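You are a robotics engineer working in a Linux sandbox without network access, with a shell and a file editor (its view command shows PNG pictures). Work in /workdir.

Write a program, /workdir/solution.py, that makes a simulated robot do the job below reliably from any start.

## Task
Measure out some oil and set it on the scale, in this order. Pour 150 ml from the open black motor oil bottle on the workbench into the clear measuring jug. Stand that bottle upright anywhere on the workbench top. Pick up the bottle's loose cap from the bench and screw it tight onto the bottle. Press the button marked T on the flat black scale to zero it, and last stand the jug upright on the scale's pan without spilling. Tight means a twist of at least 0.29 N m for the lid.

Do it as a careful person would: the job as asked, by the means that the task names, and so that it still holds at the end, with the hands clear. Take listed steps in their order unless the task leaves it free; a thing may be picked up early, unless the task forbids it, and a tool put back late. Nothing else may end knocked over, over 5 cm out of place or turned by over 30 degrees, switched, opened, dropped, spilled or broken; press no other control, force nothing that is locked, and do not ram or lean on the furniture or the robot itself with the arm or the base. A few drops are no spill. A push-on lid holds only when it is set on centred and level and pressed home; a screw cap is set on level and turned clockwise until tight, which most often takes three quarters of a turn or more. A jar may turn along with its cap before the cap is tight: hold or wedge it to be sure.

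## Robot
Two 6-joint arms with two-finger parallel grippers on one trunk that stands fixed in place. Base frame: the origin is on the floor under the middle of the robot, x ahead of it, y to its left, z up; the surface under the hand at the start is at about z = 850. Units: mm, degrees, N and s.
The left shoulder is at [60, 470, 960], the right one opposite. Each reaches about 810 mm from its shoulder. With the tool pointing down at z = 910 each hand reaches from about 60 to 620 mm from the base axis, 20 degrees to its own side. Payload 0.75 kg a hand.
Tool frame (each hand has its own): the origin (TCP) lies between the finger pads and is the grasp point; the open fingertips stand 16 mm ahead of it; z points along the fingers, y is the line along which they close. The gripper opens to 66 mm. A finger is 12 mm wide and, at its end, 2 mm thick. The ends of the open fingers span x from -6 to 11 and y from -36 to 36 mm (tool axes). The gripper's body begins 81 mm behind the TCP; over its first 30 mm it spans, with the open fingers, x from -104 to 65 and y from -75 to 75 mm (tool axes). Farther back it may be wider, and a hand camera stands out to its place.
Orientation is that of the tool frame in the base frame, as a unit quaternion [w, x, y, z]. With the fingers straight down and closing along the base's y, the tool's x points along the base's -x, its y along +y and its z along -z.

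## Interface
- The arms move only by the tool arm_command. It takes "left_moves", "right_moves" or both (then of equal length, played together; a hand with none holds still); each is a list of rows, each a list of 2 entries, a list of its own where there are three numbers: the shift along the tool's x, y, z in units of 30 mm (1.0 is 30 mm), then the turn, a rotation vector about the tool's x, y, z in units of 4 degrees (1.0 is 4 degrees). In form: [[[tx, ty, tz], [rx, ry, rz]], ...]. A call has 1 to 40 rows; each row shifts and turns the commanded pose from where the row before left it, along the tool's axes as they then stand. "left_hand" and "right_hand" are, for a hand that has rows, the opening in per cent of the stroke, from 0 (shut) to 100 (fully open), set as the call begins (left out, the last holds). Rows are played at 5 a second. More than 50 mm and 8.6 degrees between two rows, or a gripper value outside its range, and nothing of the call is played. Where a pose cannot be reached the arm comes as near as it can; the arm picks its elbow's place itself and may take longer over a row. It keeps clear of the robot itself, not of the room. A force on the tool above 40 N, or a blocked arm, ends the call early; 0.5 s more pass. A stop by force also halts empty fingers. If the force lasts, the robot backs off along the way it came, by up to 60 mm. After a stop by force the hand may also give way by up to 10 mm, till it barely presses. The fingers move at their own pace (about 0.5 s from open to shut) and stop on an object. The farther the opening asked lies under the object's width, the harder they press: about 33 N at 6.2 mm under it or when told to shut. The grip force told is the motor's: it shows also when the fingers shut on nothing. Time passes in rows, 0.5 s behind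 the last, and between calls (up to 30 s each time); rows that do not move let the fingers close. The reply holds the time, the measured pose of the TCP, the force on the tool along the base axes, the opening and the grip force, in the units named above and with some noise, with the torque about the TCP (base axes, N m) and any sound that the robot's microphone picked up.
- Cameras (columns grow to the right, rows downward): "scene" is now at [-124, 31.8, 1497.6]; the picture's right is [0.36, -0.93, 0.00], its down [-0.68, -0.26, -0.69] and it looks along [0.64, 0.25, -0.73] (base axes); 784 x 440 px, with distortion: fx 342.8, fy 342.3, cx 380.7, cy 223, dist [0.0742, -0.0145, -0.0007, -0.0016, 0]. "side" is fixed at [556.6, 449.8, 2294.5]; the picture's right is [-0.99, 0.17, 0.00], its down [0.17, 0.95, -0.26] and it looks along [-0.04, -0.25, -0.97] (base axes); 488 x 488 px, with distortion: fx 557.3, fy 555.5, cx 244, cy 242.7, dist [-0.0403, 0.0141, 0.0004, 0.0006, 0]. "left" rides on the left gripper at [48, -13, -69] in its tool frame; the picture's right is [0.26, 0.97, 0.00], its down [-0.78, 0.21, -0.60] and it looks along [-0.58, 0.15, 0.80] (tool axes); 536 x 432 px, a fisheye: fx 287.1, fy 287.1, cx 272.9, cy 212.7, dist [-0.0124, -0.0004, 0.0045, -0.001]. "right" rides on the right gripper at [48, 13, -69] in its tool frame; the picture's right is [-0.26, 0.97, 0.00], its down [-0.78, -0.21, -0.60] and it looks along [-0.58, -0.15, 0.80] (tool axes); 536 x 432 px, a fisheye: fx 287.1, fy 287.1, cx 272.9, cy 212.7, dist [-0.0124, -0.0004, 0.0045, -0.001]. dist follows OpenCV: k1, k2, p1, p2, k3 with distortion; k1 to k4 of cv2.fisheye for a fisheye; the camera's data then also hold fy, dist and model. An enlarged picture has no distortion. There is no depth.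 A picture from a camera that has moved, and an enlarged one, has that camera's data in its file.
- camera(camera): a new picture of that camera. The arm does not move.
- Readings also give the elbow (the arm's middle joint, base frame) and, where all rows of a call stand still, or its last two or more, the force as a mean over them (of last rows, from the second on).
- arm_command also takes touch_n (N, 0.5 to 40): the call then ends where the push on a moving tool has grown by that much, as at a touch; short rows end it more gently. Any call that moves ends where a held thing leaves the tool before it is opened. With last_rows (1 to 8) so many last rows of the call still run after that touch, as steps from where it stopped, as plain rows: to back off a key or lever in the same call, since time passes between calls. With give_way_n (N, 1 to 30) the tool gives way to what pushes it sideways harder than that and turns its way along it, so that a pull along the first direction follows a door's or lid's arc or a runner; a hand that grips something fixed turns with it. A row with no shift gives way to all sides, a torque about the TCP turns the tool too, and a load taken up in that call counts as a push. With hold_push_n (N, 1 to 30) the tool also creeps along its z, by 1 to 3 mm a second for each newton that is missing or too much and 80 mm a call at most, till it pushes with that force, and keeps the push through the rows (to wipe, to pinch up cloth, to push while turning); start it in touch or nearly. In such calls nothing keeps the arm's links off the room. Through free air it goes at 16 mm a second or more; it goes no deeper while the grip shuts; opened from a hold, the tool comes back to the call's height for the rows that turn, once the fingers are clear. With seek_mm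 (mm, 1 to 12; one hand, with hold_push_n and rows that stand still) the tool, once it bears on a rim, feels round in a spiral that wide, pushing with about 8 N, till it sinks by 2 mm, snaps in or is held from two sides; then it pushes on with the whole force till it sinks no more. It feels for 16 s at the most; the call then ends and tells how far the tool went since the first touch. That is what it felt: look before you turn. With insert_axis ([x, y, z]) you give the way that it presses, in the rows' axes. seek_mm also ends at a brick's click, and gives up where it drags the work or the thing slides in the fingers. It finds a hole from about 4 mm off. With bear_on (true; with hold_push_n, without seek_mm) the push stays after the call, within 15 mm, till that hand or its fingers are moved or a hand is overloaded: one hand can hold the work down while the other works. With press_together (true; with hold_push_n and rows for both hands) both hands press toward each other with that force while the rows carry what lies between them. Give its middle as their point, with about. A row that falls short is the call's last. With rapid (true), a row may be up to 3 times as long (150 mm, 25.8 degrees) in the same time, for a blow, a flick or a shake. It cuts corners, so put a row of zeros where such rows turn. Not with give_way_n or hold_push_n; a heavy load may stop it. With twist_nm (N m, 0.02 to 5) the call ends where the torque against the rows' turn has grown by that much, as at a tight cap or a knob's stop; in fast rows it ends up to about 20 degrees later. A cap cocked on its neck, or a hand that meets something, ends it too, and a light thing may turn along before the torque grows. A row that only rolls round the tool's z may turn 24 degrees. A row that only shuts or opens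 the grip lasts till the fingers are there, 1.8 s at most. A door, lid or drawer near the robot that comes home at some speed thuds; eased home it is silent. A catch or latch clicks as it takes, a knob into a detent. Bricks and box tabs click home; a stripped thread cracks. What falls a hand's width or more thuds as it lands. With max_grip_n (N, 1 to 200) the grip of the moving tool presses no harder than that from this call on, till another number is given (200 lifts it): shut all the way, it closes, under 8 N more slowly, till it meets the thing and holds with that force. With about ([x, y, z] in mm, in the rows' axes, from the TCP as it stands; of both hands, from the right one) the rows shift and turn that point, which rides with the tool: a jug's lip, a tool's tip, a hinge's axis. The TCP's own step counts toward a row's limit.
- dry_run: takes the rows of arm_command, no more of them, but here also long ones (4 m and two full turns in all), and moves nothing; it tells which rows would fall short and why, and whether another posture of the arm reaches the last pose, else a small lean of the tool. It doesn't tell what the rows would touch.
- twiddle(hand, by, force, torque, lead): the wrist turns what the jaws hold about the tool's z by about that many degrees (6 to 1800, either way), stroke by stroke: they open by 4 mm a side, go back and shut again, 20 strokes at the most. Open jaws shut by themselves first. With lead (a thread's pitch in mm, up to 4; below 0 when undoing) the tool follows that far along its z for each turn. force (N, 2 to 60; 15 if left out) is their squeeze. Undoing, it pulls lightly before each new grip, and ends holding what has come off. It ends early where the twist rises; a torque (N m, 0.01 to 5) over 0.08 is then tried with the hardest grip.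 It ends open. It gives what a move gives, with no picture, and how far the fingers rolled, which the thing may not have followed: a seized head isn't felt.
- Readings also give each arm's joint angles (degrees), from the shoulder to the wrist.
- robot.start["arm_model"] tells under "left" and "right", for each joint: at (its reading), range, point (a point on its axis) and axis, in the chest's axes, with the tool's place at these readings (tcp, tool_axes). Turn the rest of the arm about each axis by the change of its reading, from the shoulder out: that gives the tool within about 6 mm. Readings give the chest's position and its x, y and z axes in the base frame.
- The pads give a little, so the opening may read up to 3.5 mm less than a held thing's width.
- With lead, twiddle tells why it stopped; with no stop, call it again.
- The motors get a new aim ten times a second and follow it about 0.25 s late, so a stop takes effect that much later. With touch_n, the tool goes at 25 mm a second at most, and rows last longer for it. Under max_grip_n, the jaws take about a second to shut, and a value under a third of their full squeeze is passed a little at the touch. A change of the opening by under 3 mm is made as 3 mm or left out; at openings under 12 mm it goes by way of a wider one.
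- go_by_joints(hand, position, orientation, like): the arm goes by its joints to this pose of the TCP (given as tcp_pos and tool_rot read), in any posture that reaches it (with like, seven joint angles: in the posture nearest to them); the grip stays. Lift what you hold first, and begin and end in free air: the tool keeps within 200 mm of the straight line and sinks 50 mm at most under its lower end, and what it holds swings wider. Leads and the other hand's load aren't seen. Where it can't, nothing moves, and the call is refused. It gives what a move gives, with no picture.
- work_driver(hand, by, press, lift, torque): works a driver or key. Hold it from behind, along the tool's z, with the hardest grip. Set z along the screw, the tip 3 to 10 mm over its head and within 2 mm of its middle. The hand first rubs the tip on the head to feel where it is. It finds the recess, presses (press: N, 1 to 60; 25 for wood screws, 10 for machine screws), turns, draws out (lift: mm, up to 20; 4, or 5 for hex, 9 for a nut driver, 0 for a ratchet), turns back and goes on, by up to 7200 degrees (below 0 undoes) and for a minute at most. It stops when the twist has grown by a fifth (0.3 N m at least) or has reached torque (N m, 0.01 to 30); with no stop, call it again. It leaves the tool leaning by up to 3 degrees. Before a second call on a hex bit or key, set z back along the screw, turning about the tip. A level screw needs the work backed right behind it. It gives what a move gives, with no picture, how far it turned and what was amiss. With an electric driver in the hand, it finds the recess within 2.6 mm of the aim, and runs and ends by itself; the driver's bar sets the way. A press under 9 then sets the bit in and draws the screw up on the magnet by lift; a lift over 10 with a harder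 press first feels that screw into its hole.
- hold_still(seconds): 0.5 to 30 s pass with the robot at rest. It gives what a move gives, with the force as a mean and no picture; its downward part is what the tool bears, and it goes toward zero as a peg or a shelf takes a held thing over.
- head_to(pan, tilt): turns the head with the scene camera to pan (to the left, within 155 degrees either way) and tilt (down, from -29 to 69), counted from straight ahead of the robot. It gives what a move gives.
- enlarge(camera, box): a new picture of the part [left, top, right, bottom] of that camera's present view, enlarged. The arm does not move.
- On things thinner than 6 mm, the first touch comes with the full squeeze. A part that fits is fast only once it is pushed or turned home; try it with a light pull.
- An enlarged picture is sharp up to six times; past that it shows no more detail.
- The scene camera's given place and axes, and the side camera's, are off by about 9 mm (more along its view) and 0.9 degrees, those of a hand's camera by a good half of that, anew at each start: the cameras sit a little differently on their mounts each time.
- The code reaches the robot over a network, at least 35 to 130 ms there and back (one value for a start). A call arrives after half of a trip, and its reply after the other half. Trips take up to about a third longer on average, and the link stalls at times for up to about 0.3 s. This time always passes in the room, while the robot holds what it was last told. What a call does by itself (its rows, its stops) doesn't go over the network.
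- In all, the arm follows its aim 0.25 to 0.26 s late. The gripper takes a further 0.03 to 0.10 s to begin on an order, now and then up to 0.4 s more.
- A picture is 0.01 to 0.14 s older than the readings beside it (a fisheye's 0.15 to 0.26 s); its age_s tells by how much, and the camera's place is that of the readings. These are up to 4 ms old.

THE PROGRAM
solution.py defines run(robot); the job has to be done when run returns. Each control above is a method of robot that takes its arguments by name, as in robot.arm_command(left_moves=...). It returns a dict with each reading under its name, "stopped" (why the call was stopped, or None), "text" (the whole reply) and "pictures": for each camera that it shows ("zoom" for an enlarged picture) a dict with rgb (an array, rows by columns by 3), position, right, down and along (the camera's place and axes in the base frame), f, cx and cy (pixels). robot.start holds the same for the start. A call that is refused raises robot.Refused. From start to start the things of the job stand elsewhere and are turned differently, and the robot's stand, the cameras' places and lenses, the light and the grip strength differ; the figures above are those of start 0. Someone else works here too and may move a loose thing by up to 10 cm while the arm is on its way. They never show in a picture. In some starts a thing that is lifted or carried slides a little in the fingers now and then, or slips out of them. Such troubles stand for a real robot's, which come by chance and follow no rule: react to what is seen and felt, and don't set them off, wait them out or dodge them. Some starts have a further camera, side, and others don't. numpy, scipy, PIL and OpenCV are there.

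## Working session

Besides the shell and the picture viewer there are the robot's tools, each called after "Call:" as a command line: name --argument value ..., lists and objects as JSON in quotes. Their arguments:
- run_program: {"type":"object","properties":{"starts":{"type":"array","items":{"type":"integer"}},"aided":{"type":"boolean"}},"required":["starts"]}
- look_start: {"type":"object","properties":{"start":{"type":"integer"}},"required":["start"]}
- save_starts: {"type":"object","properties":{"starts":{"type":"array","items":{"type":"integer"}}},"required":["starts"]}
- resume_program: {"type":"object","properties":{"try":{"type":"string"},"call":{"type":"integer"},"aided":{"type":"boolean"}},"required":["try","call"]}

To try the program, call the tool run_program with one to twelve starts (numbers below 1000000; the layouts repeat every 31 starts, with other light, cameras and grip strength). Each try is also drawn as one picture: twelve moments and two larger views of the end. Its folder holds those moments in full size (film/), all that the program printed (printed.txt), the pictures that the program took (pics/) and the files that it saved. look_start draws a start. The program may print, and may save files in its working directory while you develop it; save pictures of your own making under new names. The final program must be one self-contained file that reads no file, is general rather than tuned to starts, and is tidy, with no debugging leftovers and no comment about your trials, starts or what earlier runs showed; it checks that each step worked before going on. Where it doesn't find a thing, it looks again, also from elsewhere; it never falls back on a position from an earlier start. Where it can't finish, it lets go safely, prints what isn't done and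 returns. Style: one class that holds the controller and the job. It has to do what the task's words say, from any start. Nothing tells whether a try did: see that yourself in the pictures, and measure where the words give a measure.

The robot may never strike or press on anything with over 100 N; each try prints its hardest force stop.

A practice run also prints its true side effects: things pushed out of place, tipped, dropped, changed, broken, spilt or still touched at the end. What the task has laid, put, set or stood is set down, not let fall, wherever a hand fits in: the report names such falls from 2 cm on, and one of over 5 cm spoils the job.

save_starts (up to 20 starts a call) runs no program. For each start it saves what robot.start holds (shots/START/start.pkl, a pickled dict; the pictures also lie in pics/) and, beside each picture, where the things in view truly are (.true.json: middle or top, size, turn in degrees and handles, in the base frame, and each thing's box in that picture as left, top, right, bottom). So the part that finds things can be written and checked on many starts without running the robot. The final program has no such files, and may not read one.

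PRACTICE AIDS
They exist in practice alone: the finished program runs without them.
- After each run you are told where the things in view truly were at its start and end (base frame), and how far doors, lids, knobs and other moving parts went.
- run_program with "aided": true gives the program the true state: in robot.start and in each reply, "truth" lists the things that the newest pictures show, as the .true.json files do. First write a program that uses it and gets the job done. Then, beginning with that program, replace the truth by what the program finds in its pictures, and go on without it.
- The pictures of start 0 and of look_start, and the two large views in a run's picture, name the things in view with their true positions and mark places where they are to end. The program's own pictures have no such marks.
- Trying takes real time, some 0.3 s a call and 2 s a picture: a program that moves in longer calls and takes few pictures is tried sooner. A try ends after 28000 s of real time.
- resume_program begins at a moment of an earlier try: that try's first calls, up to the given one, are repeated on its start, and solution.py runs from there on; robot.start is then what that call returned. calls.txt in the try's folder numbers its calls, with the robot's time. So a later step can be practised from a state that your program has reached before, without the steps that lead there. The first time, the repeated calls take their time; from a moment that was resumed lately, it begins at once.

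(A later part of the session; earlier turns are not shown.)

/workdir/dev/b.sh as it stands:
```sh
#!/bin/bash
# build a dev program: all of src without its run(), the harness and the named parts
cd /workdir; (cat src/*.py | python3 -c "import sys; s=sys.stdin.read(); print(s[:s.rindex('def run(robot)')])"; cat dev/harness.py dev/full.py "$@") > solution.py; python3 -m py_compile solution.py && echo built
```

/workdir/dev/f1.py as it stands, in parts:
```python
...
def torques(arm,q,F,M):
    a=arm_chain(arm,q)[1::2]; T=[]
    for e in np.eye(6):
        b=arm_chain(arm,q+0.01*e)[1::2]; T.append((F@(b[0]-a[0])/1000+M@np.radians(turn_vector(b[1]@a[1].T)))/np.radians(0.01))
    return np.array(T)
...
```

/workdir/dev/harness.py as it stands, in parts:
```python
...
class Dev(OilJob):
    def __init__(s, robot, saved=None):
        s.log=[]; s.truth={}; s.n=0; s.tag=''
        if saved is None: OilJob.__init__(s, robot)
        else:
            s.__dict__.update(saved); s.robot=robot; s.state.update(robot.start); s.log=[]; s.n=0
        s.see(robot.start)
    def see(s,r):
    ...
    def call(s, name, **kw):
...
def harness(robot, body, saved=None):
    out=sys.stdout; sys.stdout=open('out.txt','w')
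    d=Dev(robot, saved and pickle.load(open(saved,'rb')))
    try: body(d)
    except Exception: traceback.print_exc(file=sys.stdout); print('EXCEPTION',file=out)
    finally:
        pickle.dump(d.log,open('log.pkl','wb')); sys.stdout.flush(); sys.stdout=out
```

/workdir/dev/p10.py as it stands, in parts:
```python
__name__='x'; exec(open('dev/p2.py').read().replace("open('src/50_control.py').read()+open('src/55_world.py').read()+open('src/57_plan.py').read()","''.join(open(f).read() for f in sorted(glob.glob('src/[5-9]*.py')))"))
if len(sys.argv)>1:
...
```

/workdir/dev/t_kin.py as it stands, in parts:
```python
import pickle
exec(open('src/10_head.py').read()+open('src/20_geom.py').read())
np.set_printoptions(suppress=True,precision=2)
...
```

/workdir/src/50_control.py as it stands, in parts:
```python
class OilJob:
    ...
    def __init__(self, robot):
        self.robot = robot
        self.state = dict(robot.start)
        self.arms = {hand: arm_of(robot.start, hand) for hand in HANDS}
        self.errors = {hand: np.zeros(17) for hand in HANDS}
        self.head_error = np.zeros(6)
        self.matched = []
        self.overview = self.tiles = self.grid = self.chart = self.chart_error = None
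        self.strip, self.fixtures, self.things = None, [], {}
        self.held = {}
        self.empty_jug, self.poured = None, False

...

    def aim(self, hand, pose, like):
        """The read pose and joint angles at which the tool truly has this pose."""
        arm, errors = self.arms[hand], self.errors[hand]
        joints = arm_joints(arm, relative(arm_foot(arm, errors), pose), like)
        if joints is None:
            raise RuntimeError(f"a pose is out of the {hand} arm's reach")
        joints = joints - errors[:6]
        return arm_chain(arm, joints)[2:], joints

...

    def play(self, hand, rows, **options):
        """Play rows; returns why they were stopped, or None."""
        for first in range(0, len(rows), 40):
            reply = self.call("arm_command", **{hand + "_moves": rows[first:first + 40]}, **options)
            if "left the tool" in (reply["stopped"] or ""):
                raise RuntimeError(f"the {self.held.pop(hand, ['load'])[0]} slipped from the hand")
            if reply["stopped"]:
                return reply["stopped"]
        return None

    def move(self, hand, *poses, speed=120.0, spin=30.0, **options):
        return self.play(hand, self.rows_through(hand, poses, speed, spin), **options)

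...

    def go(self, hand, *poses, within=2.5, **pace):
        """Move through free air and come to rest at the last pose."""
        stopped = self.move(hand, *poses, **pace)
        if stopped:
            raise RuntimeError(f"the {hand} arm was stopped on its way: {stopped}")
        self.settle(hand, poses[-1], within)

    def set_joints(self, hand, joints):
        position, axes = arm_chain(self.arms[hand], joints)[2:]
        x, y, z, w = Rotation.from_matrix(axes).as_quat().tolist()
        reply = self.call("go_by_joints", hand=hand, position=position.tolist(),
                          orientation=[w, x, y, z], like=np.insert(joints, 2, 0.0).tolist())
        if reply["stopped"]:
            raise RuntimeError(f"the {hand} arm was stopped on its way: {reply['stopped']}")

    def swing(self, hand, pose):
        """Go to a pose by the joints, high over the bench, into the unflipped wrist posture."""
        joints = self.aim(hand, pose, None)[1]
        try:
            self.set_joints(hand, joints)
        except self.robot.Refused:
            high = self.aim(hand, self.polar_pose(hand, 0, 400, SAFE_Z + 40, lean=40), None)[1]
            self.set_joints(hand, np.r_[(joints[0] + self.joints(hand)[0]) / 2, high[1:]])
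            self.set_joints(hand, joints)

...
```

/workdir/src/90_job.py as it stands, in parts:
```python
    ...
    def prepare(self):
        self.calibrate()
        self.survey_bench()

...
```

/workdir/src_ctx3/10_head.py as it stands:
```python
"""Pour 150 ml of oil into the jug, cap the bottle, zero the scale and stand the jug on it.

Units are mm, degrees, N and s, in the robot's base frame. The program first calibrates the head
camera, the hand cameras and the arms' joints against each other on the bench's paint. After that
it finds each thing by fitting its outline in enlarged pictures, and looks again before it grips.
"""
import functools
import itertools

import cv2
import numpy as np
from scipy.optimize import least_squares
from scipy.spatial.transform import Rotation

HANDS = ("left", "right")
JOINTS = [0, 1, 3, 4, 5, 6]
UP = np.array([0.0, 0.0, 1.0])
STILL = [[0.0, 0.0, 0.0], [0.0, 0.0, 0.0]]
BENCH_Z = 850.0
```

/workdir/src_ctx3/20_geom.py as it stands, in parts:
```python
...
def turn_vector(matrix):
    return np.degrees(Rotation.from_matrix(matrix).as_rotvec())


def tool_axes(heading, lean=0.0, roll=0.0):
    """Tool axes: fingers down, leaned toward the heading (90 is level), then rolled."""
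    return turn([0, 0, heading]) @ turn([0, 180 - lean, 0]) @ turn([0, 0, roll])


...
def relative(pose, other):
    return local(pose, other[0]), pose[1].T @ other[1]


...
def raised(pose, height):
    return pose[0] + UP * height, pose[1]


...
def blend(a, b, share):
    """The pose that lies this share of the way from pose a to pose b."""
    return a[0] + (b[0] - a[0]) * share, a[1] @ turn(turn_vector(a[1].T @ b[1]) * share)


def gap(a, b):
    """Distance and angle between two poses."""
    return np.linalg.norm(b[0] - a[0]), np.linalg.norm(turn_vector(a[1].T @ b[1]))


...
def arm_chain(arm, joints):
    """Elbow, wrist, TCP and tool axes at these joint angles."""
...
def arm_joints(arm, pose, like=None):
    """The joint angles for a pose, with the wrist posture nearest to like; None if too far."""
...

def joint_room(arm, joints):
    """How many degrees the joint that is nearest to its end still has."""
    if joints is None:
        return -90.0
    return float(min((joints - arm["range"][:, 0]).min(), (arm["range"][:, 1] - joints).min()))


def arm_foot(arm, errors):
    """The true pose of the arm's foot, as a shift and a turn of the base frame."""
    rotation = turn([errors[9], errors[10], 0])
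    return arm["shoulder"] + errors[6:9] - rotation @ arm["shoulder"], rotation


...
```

```bash
cd /workdir; cat dev/f1.py dev/f2.py; cat dev/e14.py; nproc; free -g; ls runs/022_start100 runs/021_start100
```

```text
exec(open('dev/lib.py').read())
import re
def parse(run):
    out=[]
    for l in open(run+'/out.txt'):
        m=re.match(r"#(\d+) t=(\S+) (\w+) (\w) n=(\d+) (.*?) ?p=\[(.*?)\] q=\[(.*?)\] F=\[(.*?)\] M=\[(.*?)\] o=(\S+) g=(\S+)",l)
        if m: out.append(dict(n=int(m[1]),t=float(m[2]),kind=m[3],h={'l':'left','r':'right'}[m[4]],opt=m[6],p=np.array(m[7].split(),float),q=np.array(m[8].split(),float),F=np.array(m[9].split(','),float),M=np.array(m[10].split(','),float),o=float(m[11]),g=float(m[12])))
    return out
def torques(arm,q,F,M):
    a=arm_chain(arm,q)[1::2]; T=[]
    for e in np.eye(6):
        b=arm_chain(arm,q+0.01*e)[1::2]; T.append((F@(b[0]-a[0])/1000+M@np.radians(turn_vector(b[1]@a[1].T)))/np.radians(0.01))
    return np.array(T)
if __name__=='__main__':
    J=job('runs/020_start100/prepare.pkl'); R=pickle.load(open('runs/022_start100/rec.pkl','rb')); R=[r for r in R if 'hold' not in r[0]]; L=parse('runs/022_start100'); arm=J.arms['left']; last=None
    A=[]
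    for r,l in zip(R,L):
        qc=arm_joints(arm,r[1],r[3]); qm=arm_joints(arm,r[2],r[3]); t=torques(arm,r[3],l['F'],l['M'])
        print('move',np.round(r[3]-last,1) if last is not None else '','dq',np.round(qm-qc,2),'tau',np.round(t,2)); last=r[3]; A.append(np.r_[qm-qc,t])
    A=np.array(A)
    for j in range(6):
        for S in (A[:15],A[15:]):
            c=np.polyfit(S[:,6+j],S[:,j],1); print(j,c,np.std(S[:,j]-np.polyval(c,S[:,6+j])).round(2),end=' | ')
        print()
__name__='x'; exec(open('dev/f1.py').read())
for run in sorted(glob.glob('runs/020_*')):
    J=job(run+'/prepare.pkl'); L=parse(run); last={}; D=[]
    for l in L:
        h=l['h']; arm=J.arms[h]
        if h in last and (l['kind']=='go_by_joints' or not l['opt']) and l['g']<5:
            dq=l['q']-last[h]['q']; t=torques(arm,l['q'],l['F'],l['M']); e,w,p,A=arm_chain(arm,l['q']); s=arm['shoulder']; u=unit(at_height(w-s,0))
            D.append(np.r_[h=='left',dq,t,(e-s)@u/1000,(w-e)@u/1000,(p-w)@u/1000])
        last[h]=l
    D=np.array(D)
    for hand in (1,0):
        S=D[D[:,0]==hand]; out=''
        for j in range(6):
            m=np.abs(S[:,1+j])>2; sg=np.sign(S[m,1+j]); t=S[m,7+j]; lev=S[m,13:16]
            if j==1: g=lev@[1.6,1,0.45]
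            elif j==2: g=lev@[0,1,0.45]
            if j in(1,2):
                X=np.c_[sg*0+1,g,-sg,-sg*np.abs(g)]; c=np.linalg.lstsq(X,t,rcond=None)[0]; out+=f' j{j}: {c} r{np.std(t-X@c):.2f}'
            else:
                X=np.c_[sg*0+1,-sg]; c=np.linalg.lstsq(X,t,rcond=None)[0]; out+=f' j{j}: {c[1]:.2f}'
        print(run[-3:],hand,out)
def body(d):
    h='left'; REC=[]
    for P in ((np.array([440.,240,1100]),tool_axes(-27)),(np.array([420.,200,1100]),tool_axes(-35,90))):
        d.swing(h,raised(P,45)); cmd=d.aim(h,raised(P,45),None)[0]
        def show(w):
            r=d.read_pose(h); qc=arm_joints(d.arms[h],cmd,d.joints(h)); qm=arm_joints(d.arms[h],r,d.joints(h))
            print('ID',w,'t',d.state['time_s'],'err',r[0]-cmd[0],'rot',turn_vector(r[1]@cmd[1].T),'dq',np.round(qm-qc,2).tolist(),'F',d.state[h+'_contact_force']); REC.append((w,cmd,r,d.joints(h)))
        show('gbj'); d.call('hold_still',seconds=1); show('  hold')
        for v,n in (((35,0,-25),3),((0,0,-18),2),((0,0,-10),2),((0,0,-10),2),((0,0,3),1),((0,0,3),1),((0,0,10),2),((0,0,-10),2),((0,10,0),2),((0,-10,0),2),((-10,0,0),2),((10,0,0),2),((0,0,-40),6),((0,0,40),6)):
            v=np.array(v,float); d.play(h,[[(cmd[1].T@v/n/30).tolist(),[0,0,0]]]*n); cmd=(cmd[0]+v,cmd[1]); show(str(v))
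            for k in range(2): d.call('hold_still',seconds=0.5+k); show('  hold')
    pickle.dump(REC,open('rec.pkl','wb'))
def run(robot): harness(robot, body, '/workdir/runs/020_start100/prepare.pkl')
2
               total        used        free      shared  buff/cache   available
Mem:               3           0           2           0           1           3
Swap:              0           0           0
runs/021_start100:
calls.txt
film
film.png
log.pkl
out.txt
pics
printed.txt
solution.py

runs/022_start100:
calls.txt
film
film.png
log.pkl
out.txt
pics
printed.txt
rec.pkl
solution.py
```

```bash
cd /workdir; head -c 9000 runs/022_start100/out.txt
```

```text
#1 t=116.1 go_by_joints l n=0  p=[ 441.4  241.1 1140. ] q=[ 31.1  23.7  40.5  -0.1 115.9   5.3] F=[-19.1, 11.9, -18.2] M=[-0.13, -0.41, 0.0] o=66.0 g=0.1
ID gbj t 116.1 err [ 1.4  1.1 -5. ] rot [0.4 0.8 0.1] dq [-0.23, 0.4, 0.41, 0.02, 0.06, -0.16] F [-19.1, 11.9, -18.2]
ID   hold t 117.7 err [ 1.6  0.6 -4.9] rot [0.4 0.8 0.1] dq [-0.18, 0.56, 0.12, 0.02, 0.19, -0.12] F [-18.5, 12.2, -15.0]
#3 t=118.9 arm_command l n=3  p=[ 475.   239.2 1115.5] q=[ 29.1  30.6  34.1   0.  115.6   3.4] F=[-24.4, 12.6, -16.0] M=[-0.11, -0.33, 0.06] o=66.0 g=0.0
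ID [ 35.   0. -25.] t 118.9 err [-0.  -0.5 -4.7] rot [0.4 0.8 0.1] dq [0.06, 0.42, 0.26, -0.02, 0.19, 0.1] F [-24.4, 12.6, -16.0]
ID   hold t 120.0 err [ 0.5 -0.7 -4.7] rot [0.3 0.8 0.1] dq [0.0, 0.6, -0.06, 0.11, 0.29, 0.1] F [-23.4, 12.7, -15.7]
ID   hold t 122.2 err [ 0.7 -0.5 -4.8] rot [0.3 0.8 0.1] dq [-0.03, 0.62, -0.07, 0.11, 0.28, 0.07] F [-19.6, 10.3, -14.2]
#6 t=123.2 arm_command l n=2  p=[ 479.5  237.1 1080.9] q=[ 29.1  30.1  42.    0.  110.1   3.3] F=[26.0, -16.1, 13.1] M=[0.22, 0.28, 0.05] o=66.0 g=0.0
ID [  0.   0. -18.] t 123.2 err [  4.7  -2.7 -21.3] rot [1.4 2.5 0.1] dq [0.01, 2.77, -0.35, -0.02, 0.48, 0.06] F [26.0, -16.1, 13.1]
ID   hold t 124.3 err [  4.6  -2.5 -21.4] rot [1.4 2.5 0.1] dq [-0.0, 2.7, -0.21, -0.02, 0.41, 0.05] F [25.3, -14.7, 13.7]
ID   hold t 126.4 err [  4.5  -2.3 -21.1] rot [1.4 2.5 0.1] dq [-0.02, 2.67, -0.21, -0.02, 0.45, 0.03] F [22.9, -13.8, 10.3]
#9 t=127.5 arm_command l n=2  p=[ 478.5  238.1 1071.5] q=[ 29.   28.8  46.1   0.  107.4   3.3] F=[26.9, -15.0, 12.1] M=[0.22, 0.34, 0.01] o=66.0 g=0.1
ID [  0.   0. -10.] t 127.5 err [  3.8  -1.7 -20.6] rot [1.5 2.6 0.1] dq [-0.05, 2.67, -0.31, 0.01, 0.65, 0.01] F [26.9, -15.0, 12.1]
ID   hold t 128.6 err [  3.7  -1.6 -20.6] rot [1.5 2.6 0.1] dq [-0.06, 2.63, -0.24, 0.01, 0.62, 0.0] F [24.4, -13.7, 10.3]
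ID   hold t 130.7 err [  3.5  -1.4 -20.3] rot [1.3 2.7 0.1] dq [-0.11, 2.53, -0.14, 0.12, 0.59, -0.02] F [22.2, -12.9, 10.2]
#12 t=131.8 arm_command l n=2  p=[ 478.7  238.1 1059.9] q=[ 29.   28.   49.7   0.  104.5   3.3] F=[25.3, -14.4, 10.8] M=[0.24, 0.33, 0.04] o=66.0 g=0.2
ID [  0.   0. -10.] t 131.8 err [  4.1  -1.8 -22.2] rot [1.3 2.7 0.1] dq [-0.1, 2.74, -0.11, 0.12, 0.35, -0.02] F [25.3, -14.4, 10.8]
ID   hold t 132.9 err [  3.9  -1.7 -22.1] rot [1.3 2.7 0.1] dq [-0.1, 2.68, -0.03, 0.12, 0.33, -0.02] F [23.8, -13.8, 9.5]
ID   hold t 135.0 err [  3.7  -1.6 -21.9] rot [1.3 2.7 0.1] dq [-0.1, 2.63, 0.01, 0.12, 0.33, -0.02] F [22.0, -13.0, 8.3]
#15 t=135.8 arm_command l n=1  p=[ 477.7  238.7 1061.6] q=[ 29.   27.8  49.6   0.  104.8   3.3] F=[-2.2, 0.2, -8.7] M=[-0.16, -0.38, 0.02] o=66.0 g=0.0
ID [0. 0. 3.] t 135.8 err [  3.1  -1.2 -23.5] rot [1.3 2.7 0.1] dq [-0.11, 2.27, 0.93, 0.12, -0.22, -0.02] F [-2.2, 0.2, -8.7]
ID   hold t 137.0 err [  3.2  -1.2 -22.8] rot [1.3 2.7 0.1] dq [-0.11, 2.34, 0.67, 0.12, -0.03, -0.03] F [-2.0, 1.1, -8.4]
ID   hold t 139.1 err [  3.1  -1.2 -22. ] rot [1.3 2.4 0.1] dq [-0.08, 2.14, 0.83, 0.06, -0.22, -0.01] F [1.1, -0.9, -6.0]
#18 t=139.9 arm_command l n=1  p=[ 477.5  238.6 1069.9] q=[ 29.   27.7  48.3   0.  105.7   3.2] F=[-7.6, 3.6, -9.6] M=[-0.16, -0.4, 0.03] o=66.0 g=0.1
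ID [0. 0. 3.] t 139.9 err [  2.9  -1.2 -18.2] rot [1.1 2.  0.1] dq [-0.06, 1.83, 0.6, 0.04, -0.15, 0.0] F [-7.6, 3.6, -9.6]
ID   hold t 141.0 err [  3.   -0.9 -17.3] rot [1.1 1.9 0.1] dq [-0.09, 1.76, 0.53, 0.01, -0.12, -0.03] F [-7.5, 3.5, -8.3]
ID   hold t 143.2 err [  3.3  -0.9 -16.6] rot [1.1 1.9 0.1] dq [-0.1, 1.9, 0.17, 0.01, 0.11, -0.05] F [-5.4, 2.5, -7.3]
#21 t=144.2 arm_command l n=2  p=[ 476.1  240.1 1087.6] q=[ 29.   27.6  45.    0.  108.2   3.2] F=[-16.2, 9.2, -11.9] M=[-0.18, -0.39, 0.03] o=66.0 g=0.1
ID [ 0.  0. 10.] t 144.2 err [  1.4   0.3 -10.5] rot [0.6 1.3 0.1] dq [-0.18, 0.81, 0.77, 0.15, -0.16, -0.08] F [-16.2, 9.2, -11.9]
ID   hold t 145.3 err [ 1.3  0.3 -9.3] rot [0.5 1.1 0.1] dq [-0.14, 0.66, 0.78, 0.09, -0.24, -0.06] F [-16.8, 9.0, -11.6]
ID   hold t 147.4 err [ 1.4  0.2 -9. ] rot [0.5 1.1 0.1] dq [-0.14, 0.73, 0.59, 0.09, -0.13, -0.06] F [-12.8, 7.4, -9.6]
#24 t=148.5 arm_command l n=2  p=[ 477.5  239.  1073.1] q=[ 29.   27.7  47.6   0.  106.2   3.2] F=[18.8, -10.8, 9.9] M=[0.23, 0.33, 0.0] o=66.0 g=0.1
ID [  0.   0. -10.] t 148.5 err [  2.9  -0.8 -15. ] rot [ 1.1  1.9 -0.1] dq [-0.09, 1.9, -0.15, 0.01, 0.42, -0.15] F [18.8, -10.8, 9.9]
ID   hold t 149.6 err [  3.   -0.5 -16.3] rot [1.1 2.  0.1] dq [-0.14, 1.9, 0.11, 0.04, 0.27, -0.08] F [18.4, -10.0, 10.4]
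ID   hold t 151.8 err [  3.   -0.4 -16.4] rot [1.1 2.1 0.1] dq [-0.16, 1.99, -0.02, 0.07, 0.42, -0.09] F [15.5, -8.9, 7.4]
#27 t=152.8 arm_command l n=2  p=[ 478.3  246.8 1066.6] q=[ 28.1  27.1  50.    0.  105.2   2.3] F=[25.6, -14.5, 10.8] M=[0.22, 0.33, 0.04] o=66.0 g=0.0
ID [ 0. 10.  0.] t 152.8 err [  3.7  -3.  -21.5] rot [1.3 2.5 0.1] dq [0.09, 2.64, -0.05, 0.04, 0.27, 0.16] F [25.6, -14.5, 10.8]
ID   hold t 153.9 err [  3.6  -2.8 -21.4] rot [1.3 2.5 0.1] dq [0.07, 2.6, 0.01, 0.04, 0.26, 0.14] F [23.7, -13.0, 10.0]
ID   hold t 156.0 err [  3.5  -2.6 -21.2] rot [1.3 2.5 0.1] dq [0.06, 2.56, 0.03, 0.04, 0.28, 0.12] F [20.5, -11.5, 8.2]
#30 t=157.1 arm_command l n=2  p=[ 476.6  241.4 1076.1] q=[ 28.8  26.9  48.4   0.  105.7   3. ] F=[-14.9, 8.6, -10.6] M=[-0.18, -0.37, -0.04] o=66.0 g=0.1
ID [  0. -10.   0.] t 157.1 err [  2.    1.6 -11.9] rot [ 0.7  1.5 -0.1] dq [-0.33, 1.03, 0.67, 0.1, -0.03, -0.36] F [-14.9, 8.6, -10.6]
ID   hold t 158.2 err [  2.    1.4 -11.5] rot [ 0.7  1.5 -0.1] dq [-0.31, 1.09, 0.49, 0.1, 0.09, -0.34] F [-13.4, 7.7, -10.2]
ID   hold t 160.3 err [  2.1   1.  -11.2] rot [ 0.7  1.4 -0.1] dq [-0.26, 1.08, 0.44, 0.07, 0.03, -0.3] F [-11.2, 6.9, -8.7]
#33 t=161.4 arm_command l n=2  p=[ 470.3  239.1 1068. ] q=[ 29.4  26.2  51.1   0.  104.9   3.6] F=[24.9, -13.5, 10.8] M=[0.21, 0.37, -0.06] o=66.0 g=0.1
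ID [-10.   0.   0.] t 161.4 err [  5.7  -0.8 -20. ] rot [ 1.3  2.7 -0.1] dq [-0.32, 3.02, -0.92, 0.14, 0.88, -0.34] F [24.9, -13.5, 10.8]
ID   hold t 162.5 err [  5.4  -0.7 -20. ] rot [ 1.3  2.7 -0.1] dq [-0.31, 2.93, -0.78, 0.14, 0.82, -0.34] F [24.4, -13.2, 10.3]
ID   hold t 164.6 err [  4.9  -0.7 -19.9] rot [ 1.3  2.7 -0.1] dq [-0.28, 2.82, -0.6, 0.15, 0.76, -0.31] F [22.5, -12.1, 9.0]
#36 t=165.7 arm_command l n=2  p=[ 473.8  239.9 1082.9] q=[ 29.1  26.1  48.4   0.  105.8   3.4] F=[-21.7, 11.6, -12.9] M=[-0.2, -0.32, 0.06] o=66.0 g=0.2
ID [10.  0.  0.] t 165.7 err [-0.8  0.  -5.1] rot [0.3 0.9 0.1] dq [-0.01, 0.33, 0.48, 0.13, 0.14, 0.08] F [-21.7, 11.6, -12.9]
ID   hold t 166.8 err [-0.6 -0.1 -5. ] rot [0.3 0.9 0.1] dq [-0.01, 0.4, 0.34, 0.13, 0.21, 0.08] F [-20.4, 9.7, -11.2]
ID   hold t 168.9 err [-0.4 -0.1 -4.8] rot [0.3 0.9 0.1] dq [-0.02, 0.47, 0.18, 0.13, 0.29, 0.07] F [-17.6, 8.7, -9.6]
#39 t=170.7 arm_command l n=6  p=[ 476.7  238.8 1026.5] q=[29.1 26.2 59.   0.  97.   3.3] F=[23.6, -13.3, 7.1] M=[0.25, 0.29, -0.06] o=66.0 g=0.1
ID [  0.   0. -40.] t 170.7 err [  2.4  -1.2 -21.5] rot [1.3 2.7 0.1] dq [-0.07, 2.7, -0.17, 0.12, 0.45, 0.0] F [23.6, -13.3, 7.1]
ID   hold t 171.8 err [  2.2  -1.1 -21.4] rot [1.3 2.5 0.1] dq [-0.05, 2.55, 0.06, 0.09, 0.26, 0.01] F [23.2, -12.1, 6.4]
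ID   hold t 174.0 err [  2.   -1.1 -21.1] rot [1.3 2.5 0.1] dq [-0.04, 2.51, 0.06, 0.09, 0.3, 0.02] F [20.5, -11.2, 5.3]
#42 t=175.8 arm_command l n=6  p=[ 474.   240.  1080.8] q=[ 29.1  25.9  49.    0.  105.3   3.3] F=[-21.5, 12.4, -11.9] M=[-0.21, -0.34, -0.02] o=66.0 g=0.1
ID [ 0.  0. 40.] t 175.8 err [-0.6  0.1 -7.2] rot [0.3 0.8 0.1] dq [-0.02, 0.08, 1.3, 0.1, -0.54, 0.06] F [-21.5, 12.4, -11.9]
ID   hold t 176.9 err [-0.5  0.1 -7. ] rot [0.3 0.8 0.1] dq [-0.02, 0.12, 1.19, 0.1, -0.48, 0.06] F [-19.7, 11.2, -12.6]
ID   hold t 179.1 err [-0.4  0.  -6.9] rot [0.3 0.8 0.1] dq [-0.02, 0.17, 1.09, 0.1, -0.43, 0.06] F [-16.3, 8.4, -9.6]
#45 t=182.4 go_by_joints l n=0  p=[ 425.   196.8 1129.9] q=[ 38.7 -14.3 128.9  10.  -23.3  -8.5] F=[11.8, -10.6, 1.1] M=[0.19, 0.38, -0.02] o=66.0 g=0.0
ID gbj t 182.4 err [  5.1  -3.3 -15.2] rot [ 1.5  1.7 -0. ] dq [-0.17, 1.8, -0.15, -0.24, 0.68, 0.08] F [11.8, -10.6, 1.1]
ID   hold t 184.0 err [  4.8  -3.2 -15.4] rot [ 1.5  1.7 -0. ] dq [-0.15, 1.76, -0.08, -0.19, 0.64, 0.04] F [11.2, -9.7, 0.6]
#47 t=185.3 arm_command l n=3  p=[ 452.7  201.6 1111.1] q=[ 34.2  -8.6 127.9  -1.4 -28.7   2. ] F=[-10.7, 5.8, 0.0] M=[0.22, 0.4, 0.03] o=66.0 g=0.0
ID [ 35.   0. -25.] t 185.3 err [-2.1  1.6 -9.2] rot [ 0.9  1.1 -0.1] dq [-0.11, -0.04, 0.99, -0.46, 0.45, 0.28] F [-10.7, 5.8, 0.0]
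ID   hold t 186.4 err [-1.7  1.3 -9.1] rot [ 0.8  0.9 -0.1] dq [-0.1, 0.09, 0.94, -0.43, 0.21, 0.21] F [-11.3, 5.1, 1.2]
ID   hold t 188.5 err [-1.2  1.4 -8.4] rot [ 0.8  0.9 -0.1] dq [-0.16, 0.11, 0.83, -0.5, 0.23, 0.25] F [-10.0, 4.9, 0.9]
#50 t=189.6 arm_command l n=2  p=[ 455.7  200.  1102.9] q=[ 34.1  -6.7 128.5  -1.6 -32.1   2.1] F=[0.0, -2.4, 7.1] M=[0.22, 0.33, -0.02] o=66.0 g=0.1
ID [  0.   0. -18.] t 189.6 err [1.  0.  0.4] rot [ 0.4  0.3 -0.4] dq [-0.37, -0.08, -0.37, -1.39, 0.92, 1.04] F [0.0, -2.4, 7.1]
```

```bash
cd /workdir; python3 dev/f1.py | tail -8; python3 dev/f2.py
```

```text
move [-0.1  5.1  2.5  0.1 -8.5  0. ] dq [-0.16 -0.23  0.08 -0.37  0.52  0.18] tau [-0.49 -1.45 -1.55 -0.1   0.48 -0.06]
move [ 0.  -3.6 -2.2  0.   8.1 -0.1] dq [-0.13  1.77  1.09 -0.24 -0.17  0.04] tau [-0.24  3.09  2.23  0.04 -0.36  0.03]
0 [ 0.34 -0.13] 0.09 | 0 [ 0.08 -0.14] 0.16 | 
1 [0.38 1.16] 0.18 | 1 [0.4  0.53] 0.09 | 
2 [0.42 0.08] 0.3 | 2 [0.25 0.34] 0.16 | 
3 [0.92 0.11] 0.05 | 3 [ 1.04 -0.37] 0.36 | 
4 [0.75 0.21] 0.2 | 4 [0.74 0.31] 0.17 | 
5 [ 2.57 -0.07] 0.11 | 5 [-1.34  0.19] 0.31 | 
100 1  j0: 0.23 j1: [-0.24  2.55  0.8   4.4 ] r0.20 j2: [-3.04 11.13 -2.31 13.27] r0.27 j3: 0.09 j4: 0.38 j5: 0.01
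100 0  j0: 0.16 j1: [-2.58  7.3   4.5  -5.23] r0.35 j2: [ 1.15 -1.94 -1.76 10.44] r0.48 j3: 0.05 j4: 0.25 j5: 0.01
101 1  j0: 0.18 j1: [0.43 0.39 0.92 3.33] r0.18 j2: [0.12 0.37 0.98 2.32] r0.26 j3: 0.08 j4: 0.32 j5: 0.01
101 0  j0: 0.16 j1: [ 1.48 -2.9   2.13 -0.51] r0.86 j2: [ 1.5  -4.14  1.73 -0.87] r0.56 j3: 0.10 j4: 0.34 j5: 0.03
103 1  j0: 0.26 j1: [0.38 0.71 0.83 3.29] r0.29 j2: [ 0.04  0.27  2.29 -1.58] r0.46 j3: 0.07 j4: 0.31 j5: -0.00
103 0  j0: 0.15 j1: [0.4  0.87 0.2  5.1 ] r0.21 j2: [ 1.29 -3.3   0.73  1.79] r0.21 j3: 0.08 j4: 0.25 j5: 0.03
106 1  j0: 0.23 j1: [-0.11  2.29  0.35  4.64] r0.44 j2: [0.11 0.4  1.12 2.28] r0.18 j3: 0.05 j4: 0.40 j5: 0.01
106 0  j0: 0.20 j1: [-0.5   2.32  2.02  0.14] r0.29 j2: [-1.06  4.21  0.5   3.3 ] r0.20 j3: 0.08 j4: 0.29 j5: 0.02
110 1  j0: 0.25 j1: [-0.36  2.01  1.21  2.14] r0.31 j2: [-0.37  1.64  1.99 -0.38] r0.33 j3: 0.10 j4: 0.31 j5: 0.03
110 0  j0: 0.16 j1: [ 1.16 -1.09  0.1   4.72] r0.21 j2: [-0.14  1.13  1.28  2.52] r0.18 j3: 0.08 j4: 0.44 j5: 0.01
114 1  j0: 0.18 j1: [0.07 1.67 1.05 2.82] r0.32 j2: [-0.53  2.48  0.84  2.3 ] r0.28 j3: 0.06 j4: 0.37 j5: 0.00
114 0  j0: 0.35 j1: [-1.31  5.09  1.98  0.84] r0.12 j2: [ 1.62 -4.61  2.62 -2.89] r0.13 j3: 0.08 j4: 0.31 j5: 0.03
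```

```bash
cd /workdir; cp -r src src_ctx4; python3 - <<'EOF'
import re
def sub(path, old, new):
    s=open(path).read(); assert s.count(old)==1, (path, old, s.count(old)); open(path,'w').write(s.replace(old,new))
sub('src/20_geom.py', '''def joint_room(arm, joints):
    """How many degrees the joint that is nearest to its end still has."""
    if joints is None:
        return -90.0
    return float(min((joints - arm["range"][:, 0]).min(), (arm["range"][:, 1] - joints).min()))
''', '''def joint_torques(arm, joints, force, moment):
    """The N m that a force at the wrist and a moment come to at each joint."""
    wrist, axes = arm_chain(arm, joints)[1::2]
    moves = [arm_chain(arm, joints + step)[1::2] for step in 0.01 * np.eye(6)]
    return np.array([np.dot(force, moved - wrist) / 1000
                     + np.dot(moment, np.radians(turn_vector(turned @ axes.T)))
                     for moved, turned in moves]) / np.radians(0.01)


def joint_friction(arm, joints):
    """The least N m that each joint needs to slide; the shoulder's grows with its load."""
    elbow, wrist, tcp, _ = arm_chain(arm, joints)
    lever = np.linalg.norm((0.6 * elbow + 0.55 * wrist + 0.45 * tcp - 1.6 * arm["shoulder"])[:2])
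    return np.array([0.16, 0.68 + 0.003 * lever, 1.4, 0.06, 0.28, 0.01])
''')
sub('src/10_head.py', 'JOINTS = [0, 1, 3, 4, 5, 6]\n', 'JOINTS = [0, 1, 3, 4, 5, 6]\nGIVE = np.array([0.35, 0.39, 0.28, 0.9, 0.75, 0.0])  # degrees that a joint yields to a N m\n')
s=open('src/50_control.py').read()
a=s.index('    def aim(self'); b=s.index('    def play(self')
s=s[:a]+'''    def torques(self, hand):
        return joint_torques(self.arms[hand], self.joints(hand),
                             self.state[hand + "_contact_force"], self.state[hand + "_moment"])

    def aim(self, hand, pose, like):
        """The joint readings at which the tool truly has this pose."""
        arm, errors = self.arms[hand], self.errors[hand]
        joints = arm_joints(arm, relative(arm_foot(arm, errors), pose), like)
        if joints is None:
            raise RuntimeError(f"a pose is out of the {hand} arm's reach")
        return joints - errors[:6]

    def joint_path(self, hand, poses, speed, spin):
        """Joint readings, a row apart, from here through true poses at mm and degrees a second."""
        here = self.pose(hand)
        path = [self.aim(hand, here, self.joints(hand))]
        for pose in poses:
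            distance, angle = gap(here, pose)
            count = int(max(1, np.ceil(5 * distance / speed), np.ceil(5 * angle / spin)))
            for i in range(1, count + 1):
                path.append(self.aim(hand, blend(here, pose, i / count), path[-1]))
            here = pose
        return np.array(path)

    def rows_for(self, hand, commands):
        """The rows that lead from the first of these commanded joint angles through the others."""
        rows, poses = [], [arm_chain(self.arms[hand], joints)[2:] for joints in commands]
        for before, after in zip(poses, poses[1:]):
            distance, angle = gap(before, after)
            stops = [blend(before, after, share)
                     for share in np.linspace(0, 1, int(max(distance / 48, angle / 8.3)) + 2)]
            rows += [[(shift / 30).tolist(), (turn_vector(axes) / 4).tolist()]
                     for shift, axes in map(relative, stops, stops[1:])]
        return rows

    def note_sliding(self, hand, travel):
        """Learn what the joints bear apart from friction, from those that have just slid."""
        friction = joint_friction(self.arms[hand], self.joints(hand))
        self.loads[hand] = np.where(np.abs(travel) > 0.8, self.torques(hand)
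                                    + np.sign(travel) * friction, self.loads[hand])

'''+s[b:]
a=s.index('    def move(self'); b=s.index('    def go(self')
s=s[:a]+'''    def move(self, hand, *poses, speed=120.0, spin=30.0, push=0.0):
        """Move through true poses, leading each joint by its friction and by a downward push."""
        arm, path = self.arms[hand], self.joint_path(hand, poses, speed, spin)
        torque, travel = self.torques(hand), np.zeros(6)
        friction = joint_friction(arm, path[0])
        load = np.clip(self.loads[hand], torque - friction, torque + friction)
        commands = [path[0] - GIVE * torque]
        for joints, step in zip(path[1:], np.diff(path, axis=0)):
            friction = joint_friction(arm, joints)
            torque = np.clip(torque - 20 * friction * step, load - friction, load + friction)
            travel = np.where(travel * step > 0, travel + step, step)
            commands.append(joints - GIVE * torque)
        commands -= np.outer(np.linspace(0, push, len(path)),
                             GIVE * joint_torques(arm, path[-1], UP, 0 * UP))
        stopped = self.play(hand, self.rows_for(hand, commands))
        self.note_sliding(hand, travel * (np.abs(self.joints(hand) - path[-1]) < 0.6))
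        return stopped

    def relax(self, hand):
        """Stop pressing on what the hand touches, and stay there."""
        self.play(hand, self.rows_for(hand, self.joints(hand) - GIVE * np.linspace(
            self.torques(hand), self.loads[hand], 4)))

    def settle(self, hand, pose, within):
        """Take up what the joints' friction has left of a move."""
        for _ in range(5):
            distance, angle = gap(self.pose(hand), pose)
            if (distance < within and angle < 0.5 * within) or self.move(hand, pose, speed=40.0):
                return

'''+s[b:]
s=s.replace('''        x, y, z, w = Rotation.from_matrix(axes).as_quat().tolist()
        reply = self.call("go_by_joints"''','''        x, y, z, w = Rotation.from_matrix(axes).as_quat().tolist()
        before = self.joints(hand)
        reply = self.call("go_by_joints"''')
s=s.replace('''stopped on its way: {reply['stopped']}")
''','''stopped on its way: {reply['stopped']}")
        self.note_sliding(hand, self.joints(hand) - before)
''')
s=s.replace('self.aim(hand, pose, None)[1]','self.aim(hand, pose, None)').replace('lean=40), None)[1]','lean=40), None)')
s=s.replace('''        self.head_error = np.zeros(6)
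''','''        self.loads = {hand: np.zeros(6) for hand in HANDS}
        self.head_error = np.zeros(6)
''')
open('src/50_control.py','w').write(s)
sub('dev/harness.py',"s.log=[]; s.n=0\n","s.log=[]; s.n=0; s.__dict__.setdefault('loads',{h:np.array([0,.7,.3,0,0,0]) for h in HANDS})\n")
EOF
cat > dev/e15.py <<'EOF'
def body(d):
    h='left'; rng=np.random.default_rng(0)
    for P in ((np.array([440.,240,1100]),tool_axes(-27)),(np.array([420.,200,1100]),tool_axes(-35,90)),(np.array([330.,300,1130]),tool_axes(-27,0,60))):
        d.swing(h,raised(P,45)); P=raised(P,45)
        for v in ((35,0,-25),(0,0,-18),(0,0,-10),(0,0,-10),(0,0,3),(0,0,3),(0,0,10),(0,0,-10),(0,10,0),(0,-10,0),(-10,0,0),(10,0,0),(0,0,-40),(2,0,0),(-2,0,0),(0,0,-2),(0,0,40),(0,0,0),(0,0,0),(0,0,0)):
            P=(P[0]+v,P[1]); d.move(h,P,speed=40.0); p=d.pose(h)
            print('ID',v,'err',p[0]-P[0],'rot',turn_vector(p[1]@P[1].T),'dq',np.round(d.joints(h)-d.aim(h,P,d.joints(h)),1),'load',d.loads[h].round(1))
def run(robot): harness(robot, body, '/workdir/runs/020_start100/prepare.pkl')
EOF
dev/b.sh dev/e15.py
```

```text
built
```

Call:
resume_program --try "020_start100" --call 68 --aided true

```text
start 100: the program ran to its end; ended at 188 s after 63 calls; force stops 0; side effects: none; picture: runs/023_start100/film.png
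truly, at the start (base frame, mm): motor oil bottle middle [503.0, 384.0, 961.0], turned 96.0 degrees; measuring jug middle [406.0, 109.0, 922.0], turned 159.0 degrees; parts scale tare button middle [314.0, -145.0, 869.0], slid to -0.0 (shut 0.0, open 2.0); parts scale pan top [418.0, -90.0, 868.0], turned -90.0 degrees; lid middle [350.0, 270.0, 861.0], turned -90.0 degrees; plastic tag middle [581.0, -319.0, 851.0], turned -90.0 degrees; terminal clamp bolt middle [631.0, -438.0, 861.0], turned to -0.0 degrees (shut 0.0, open 720.0); battery terminal clamp middle [632.0, -458.0, 859.0], turned -98.0 degrees; red box flap middle [627.0, -440.0, 851.0], turned -90.0 degrees
truly, at the end (base frame, mm): motor oil bottle middle [503.0, 384.0, 961.0], turned 96.0 degrees; measuring jug middle [406.0, 109.0, 922.0], turned 159.0 degrees; workbench top top [780.0, -220.0, 850.0], turned -90.0 degrees; parts scale tare button middle [314.0, -145.0, 869.0], slid to -0.0 (shut 0.0, open 2.0); parts scale pan top [418.0, -90.0, 868.0], turned -90.0 degrees; lid middle [350.0, 270.0, 861.0], turned -90.0 degrees; purple battery pack release button middle [673.0, 166.0, 895.0], slid to -0.0 (shut 0.0, open 3.0); black card end middle [615.0, 118.0, 853.0], turned to 0.0 degrees (shut 0.0, open 150.0); spare cover bolt middle [580.0, 540.0, 863.0], turned -90.0 degrees; vice jaw middle [270.0, 660.0, 920.0], slid to 0.0 (shut 0.0, open 80.0); cover bolt middle [659.0, 75.0, 884.0], turned -90.0 degrees; cover bolt middle [570.0, -14.0, 884.0], turned -90.0 degrees; flattened wiper sleeve middle [680.0, 116.0, 853.0], turned -90.0 degrees
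truly, parts that move: parts scale tare button slides from 0 (shut) to 2 (open) mm: -0 at the start, -0 to -0 on the way, -0 at the end; terminal clamp bolt turns from 0 (shut) to 720 (open) degrees: -0 at the start, -0 to -0 on the way, -0 at the end; vice jaw slides from 0 (shut) to 80 (open) mm: 0 at the start, 0 to 0 on the way, 0 at the end; vice screw bar turns from 0 (shut) to 200 (open) degrees: 0 at the start, 0 to 0 on the way, 0 at the end; purple battery pack release button slides from 0 (shut) to 3 (open) mm: -0 at the start, -0 to -0 on the way, -0 at the end; black card end turns from 0 (shut) to 150 (open) degrees: 0 at the start, 0 to 0 on the way, 0 at the end; black card end turns from 0 (shut) to 150 (open) degrees: 0 at the start, 0 to 0 on the way, 0 at the end; black card end turns from 0 (shut) to 150 (open) degrees: 0 at the start, 0 to 0 on the way, 0 at the end
```

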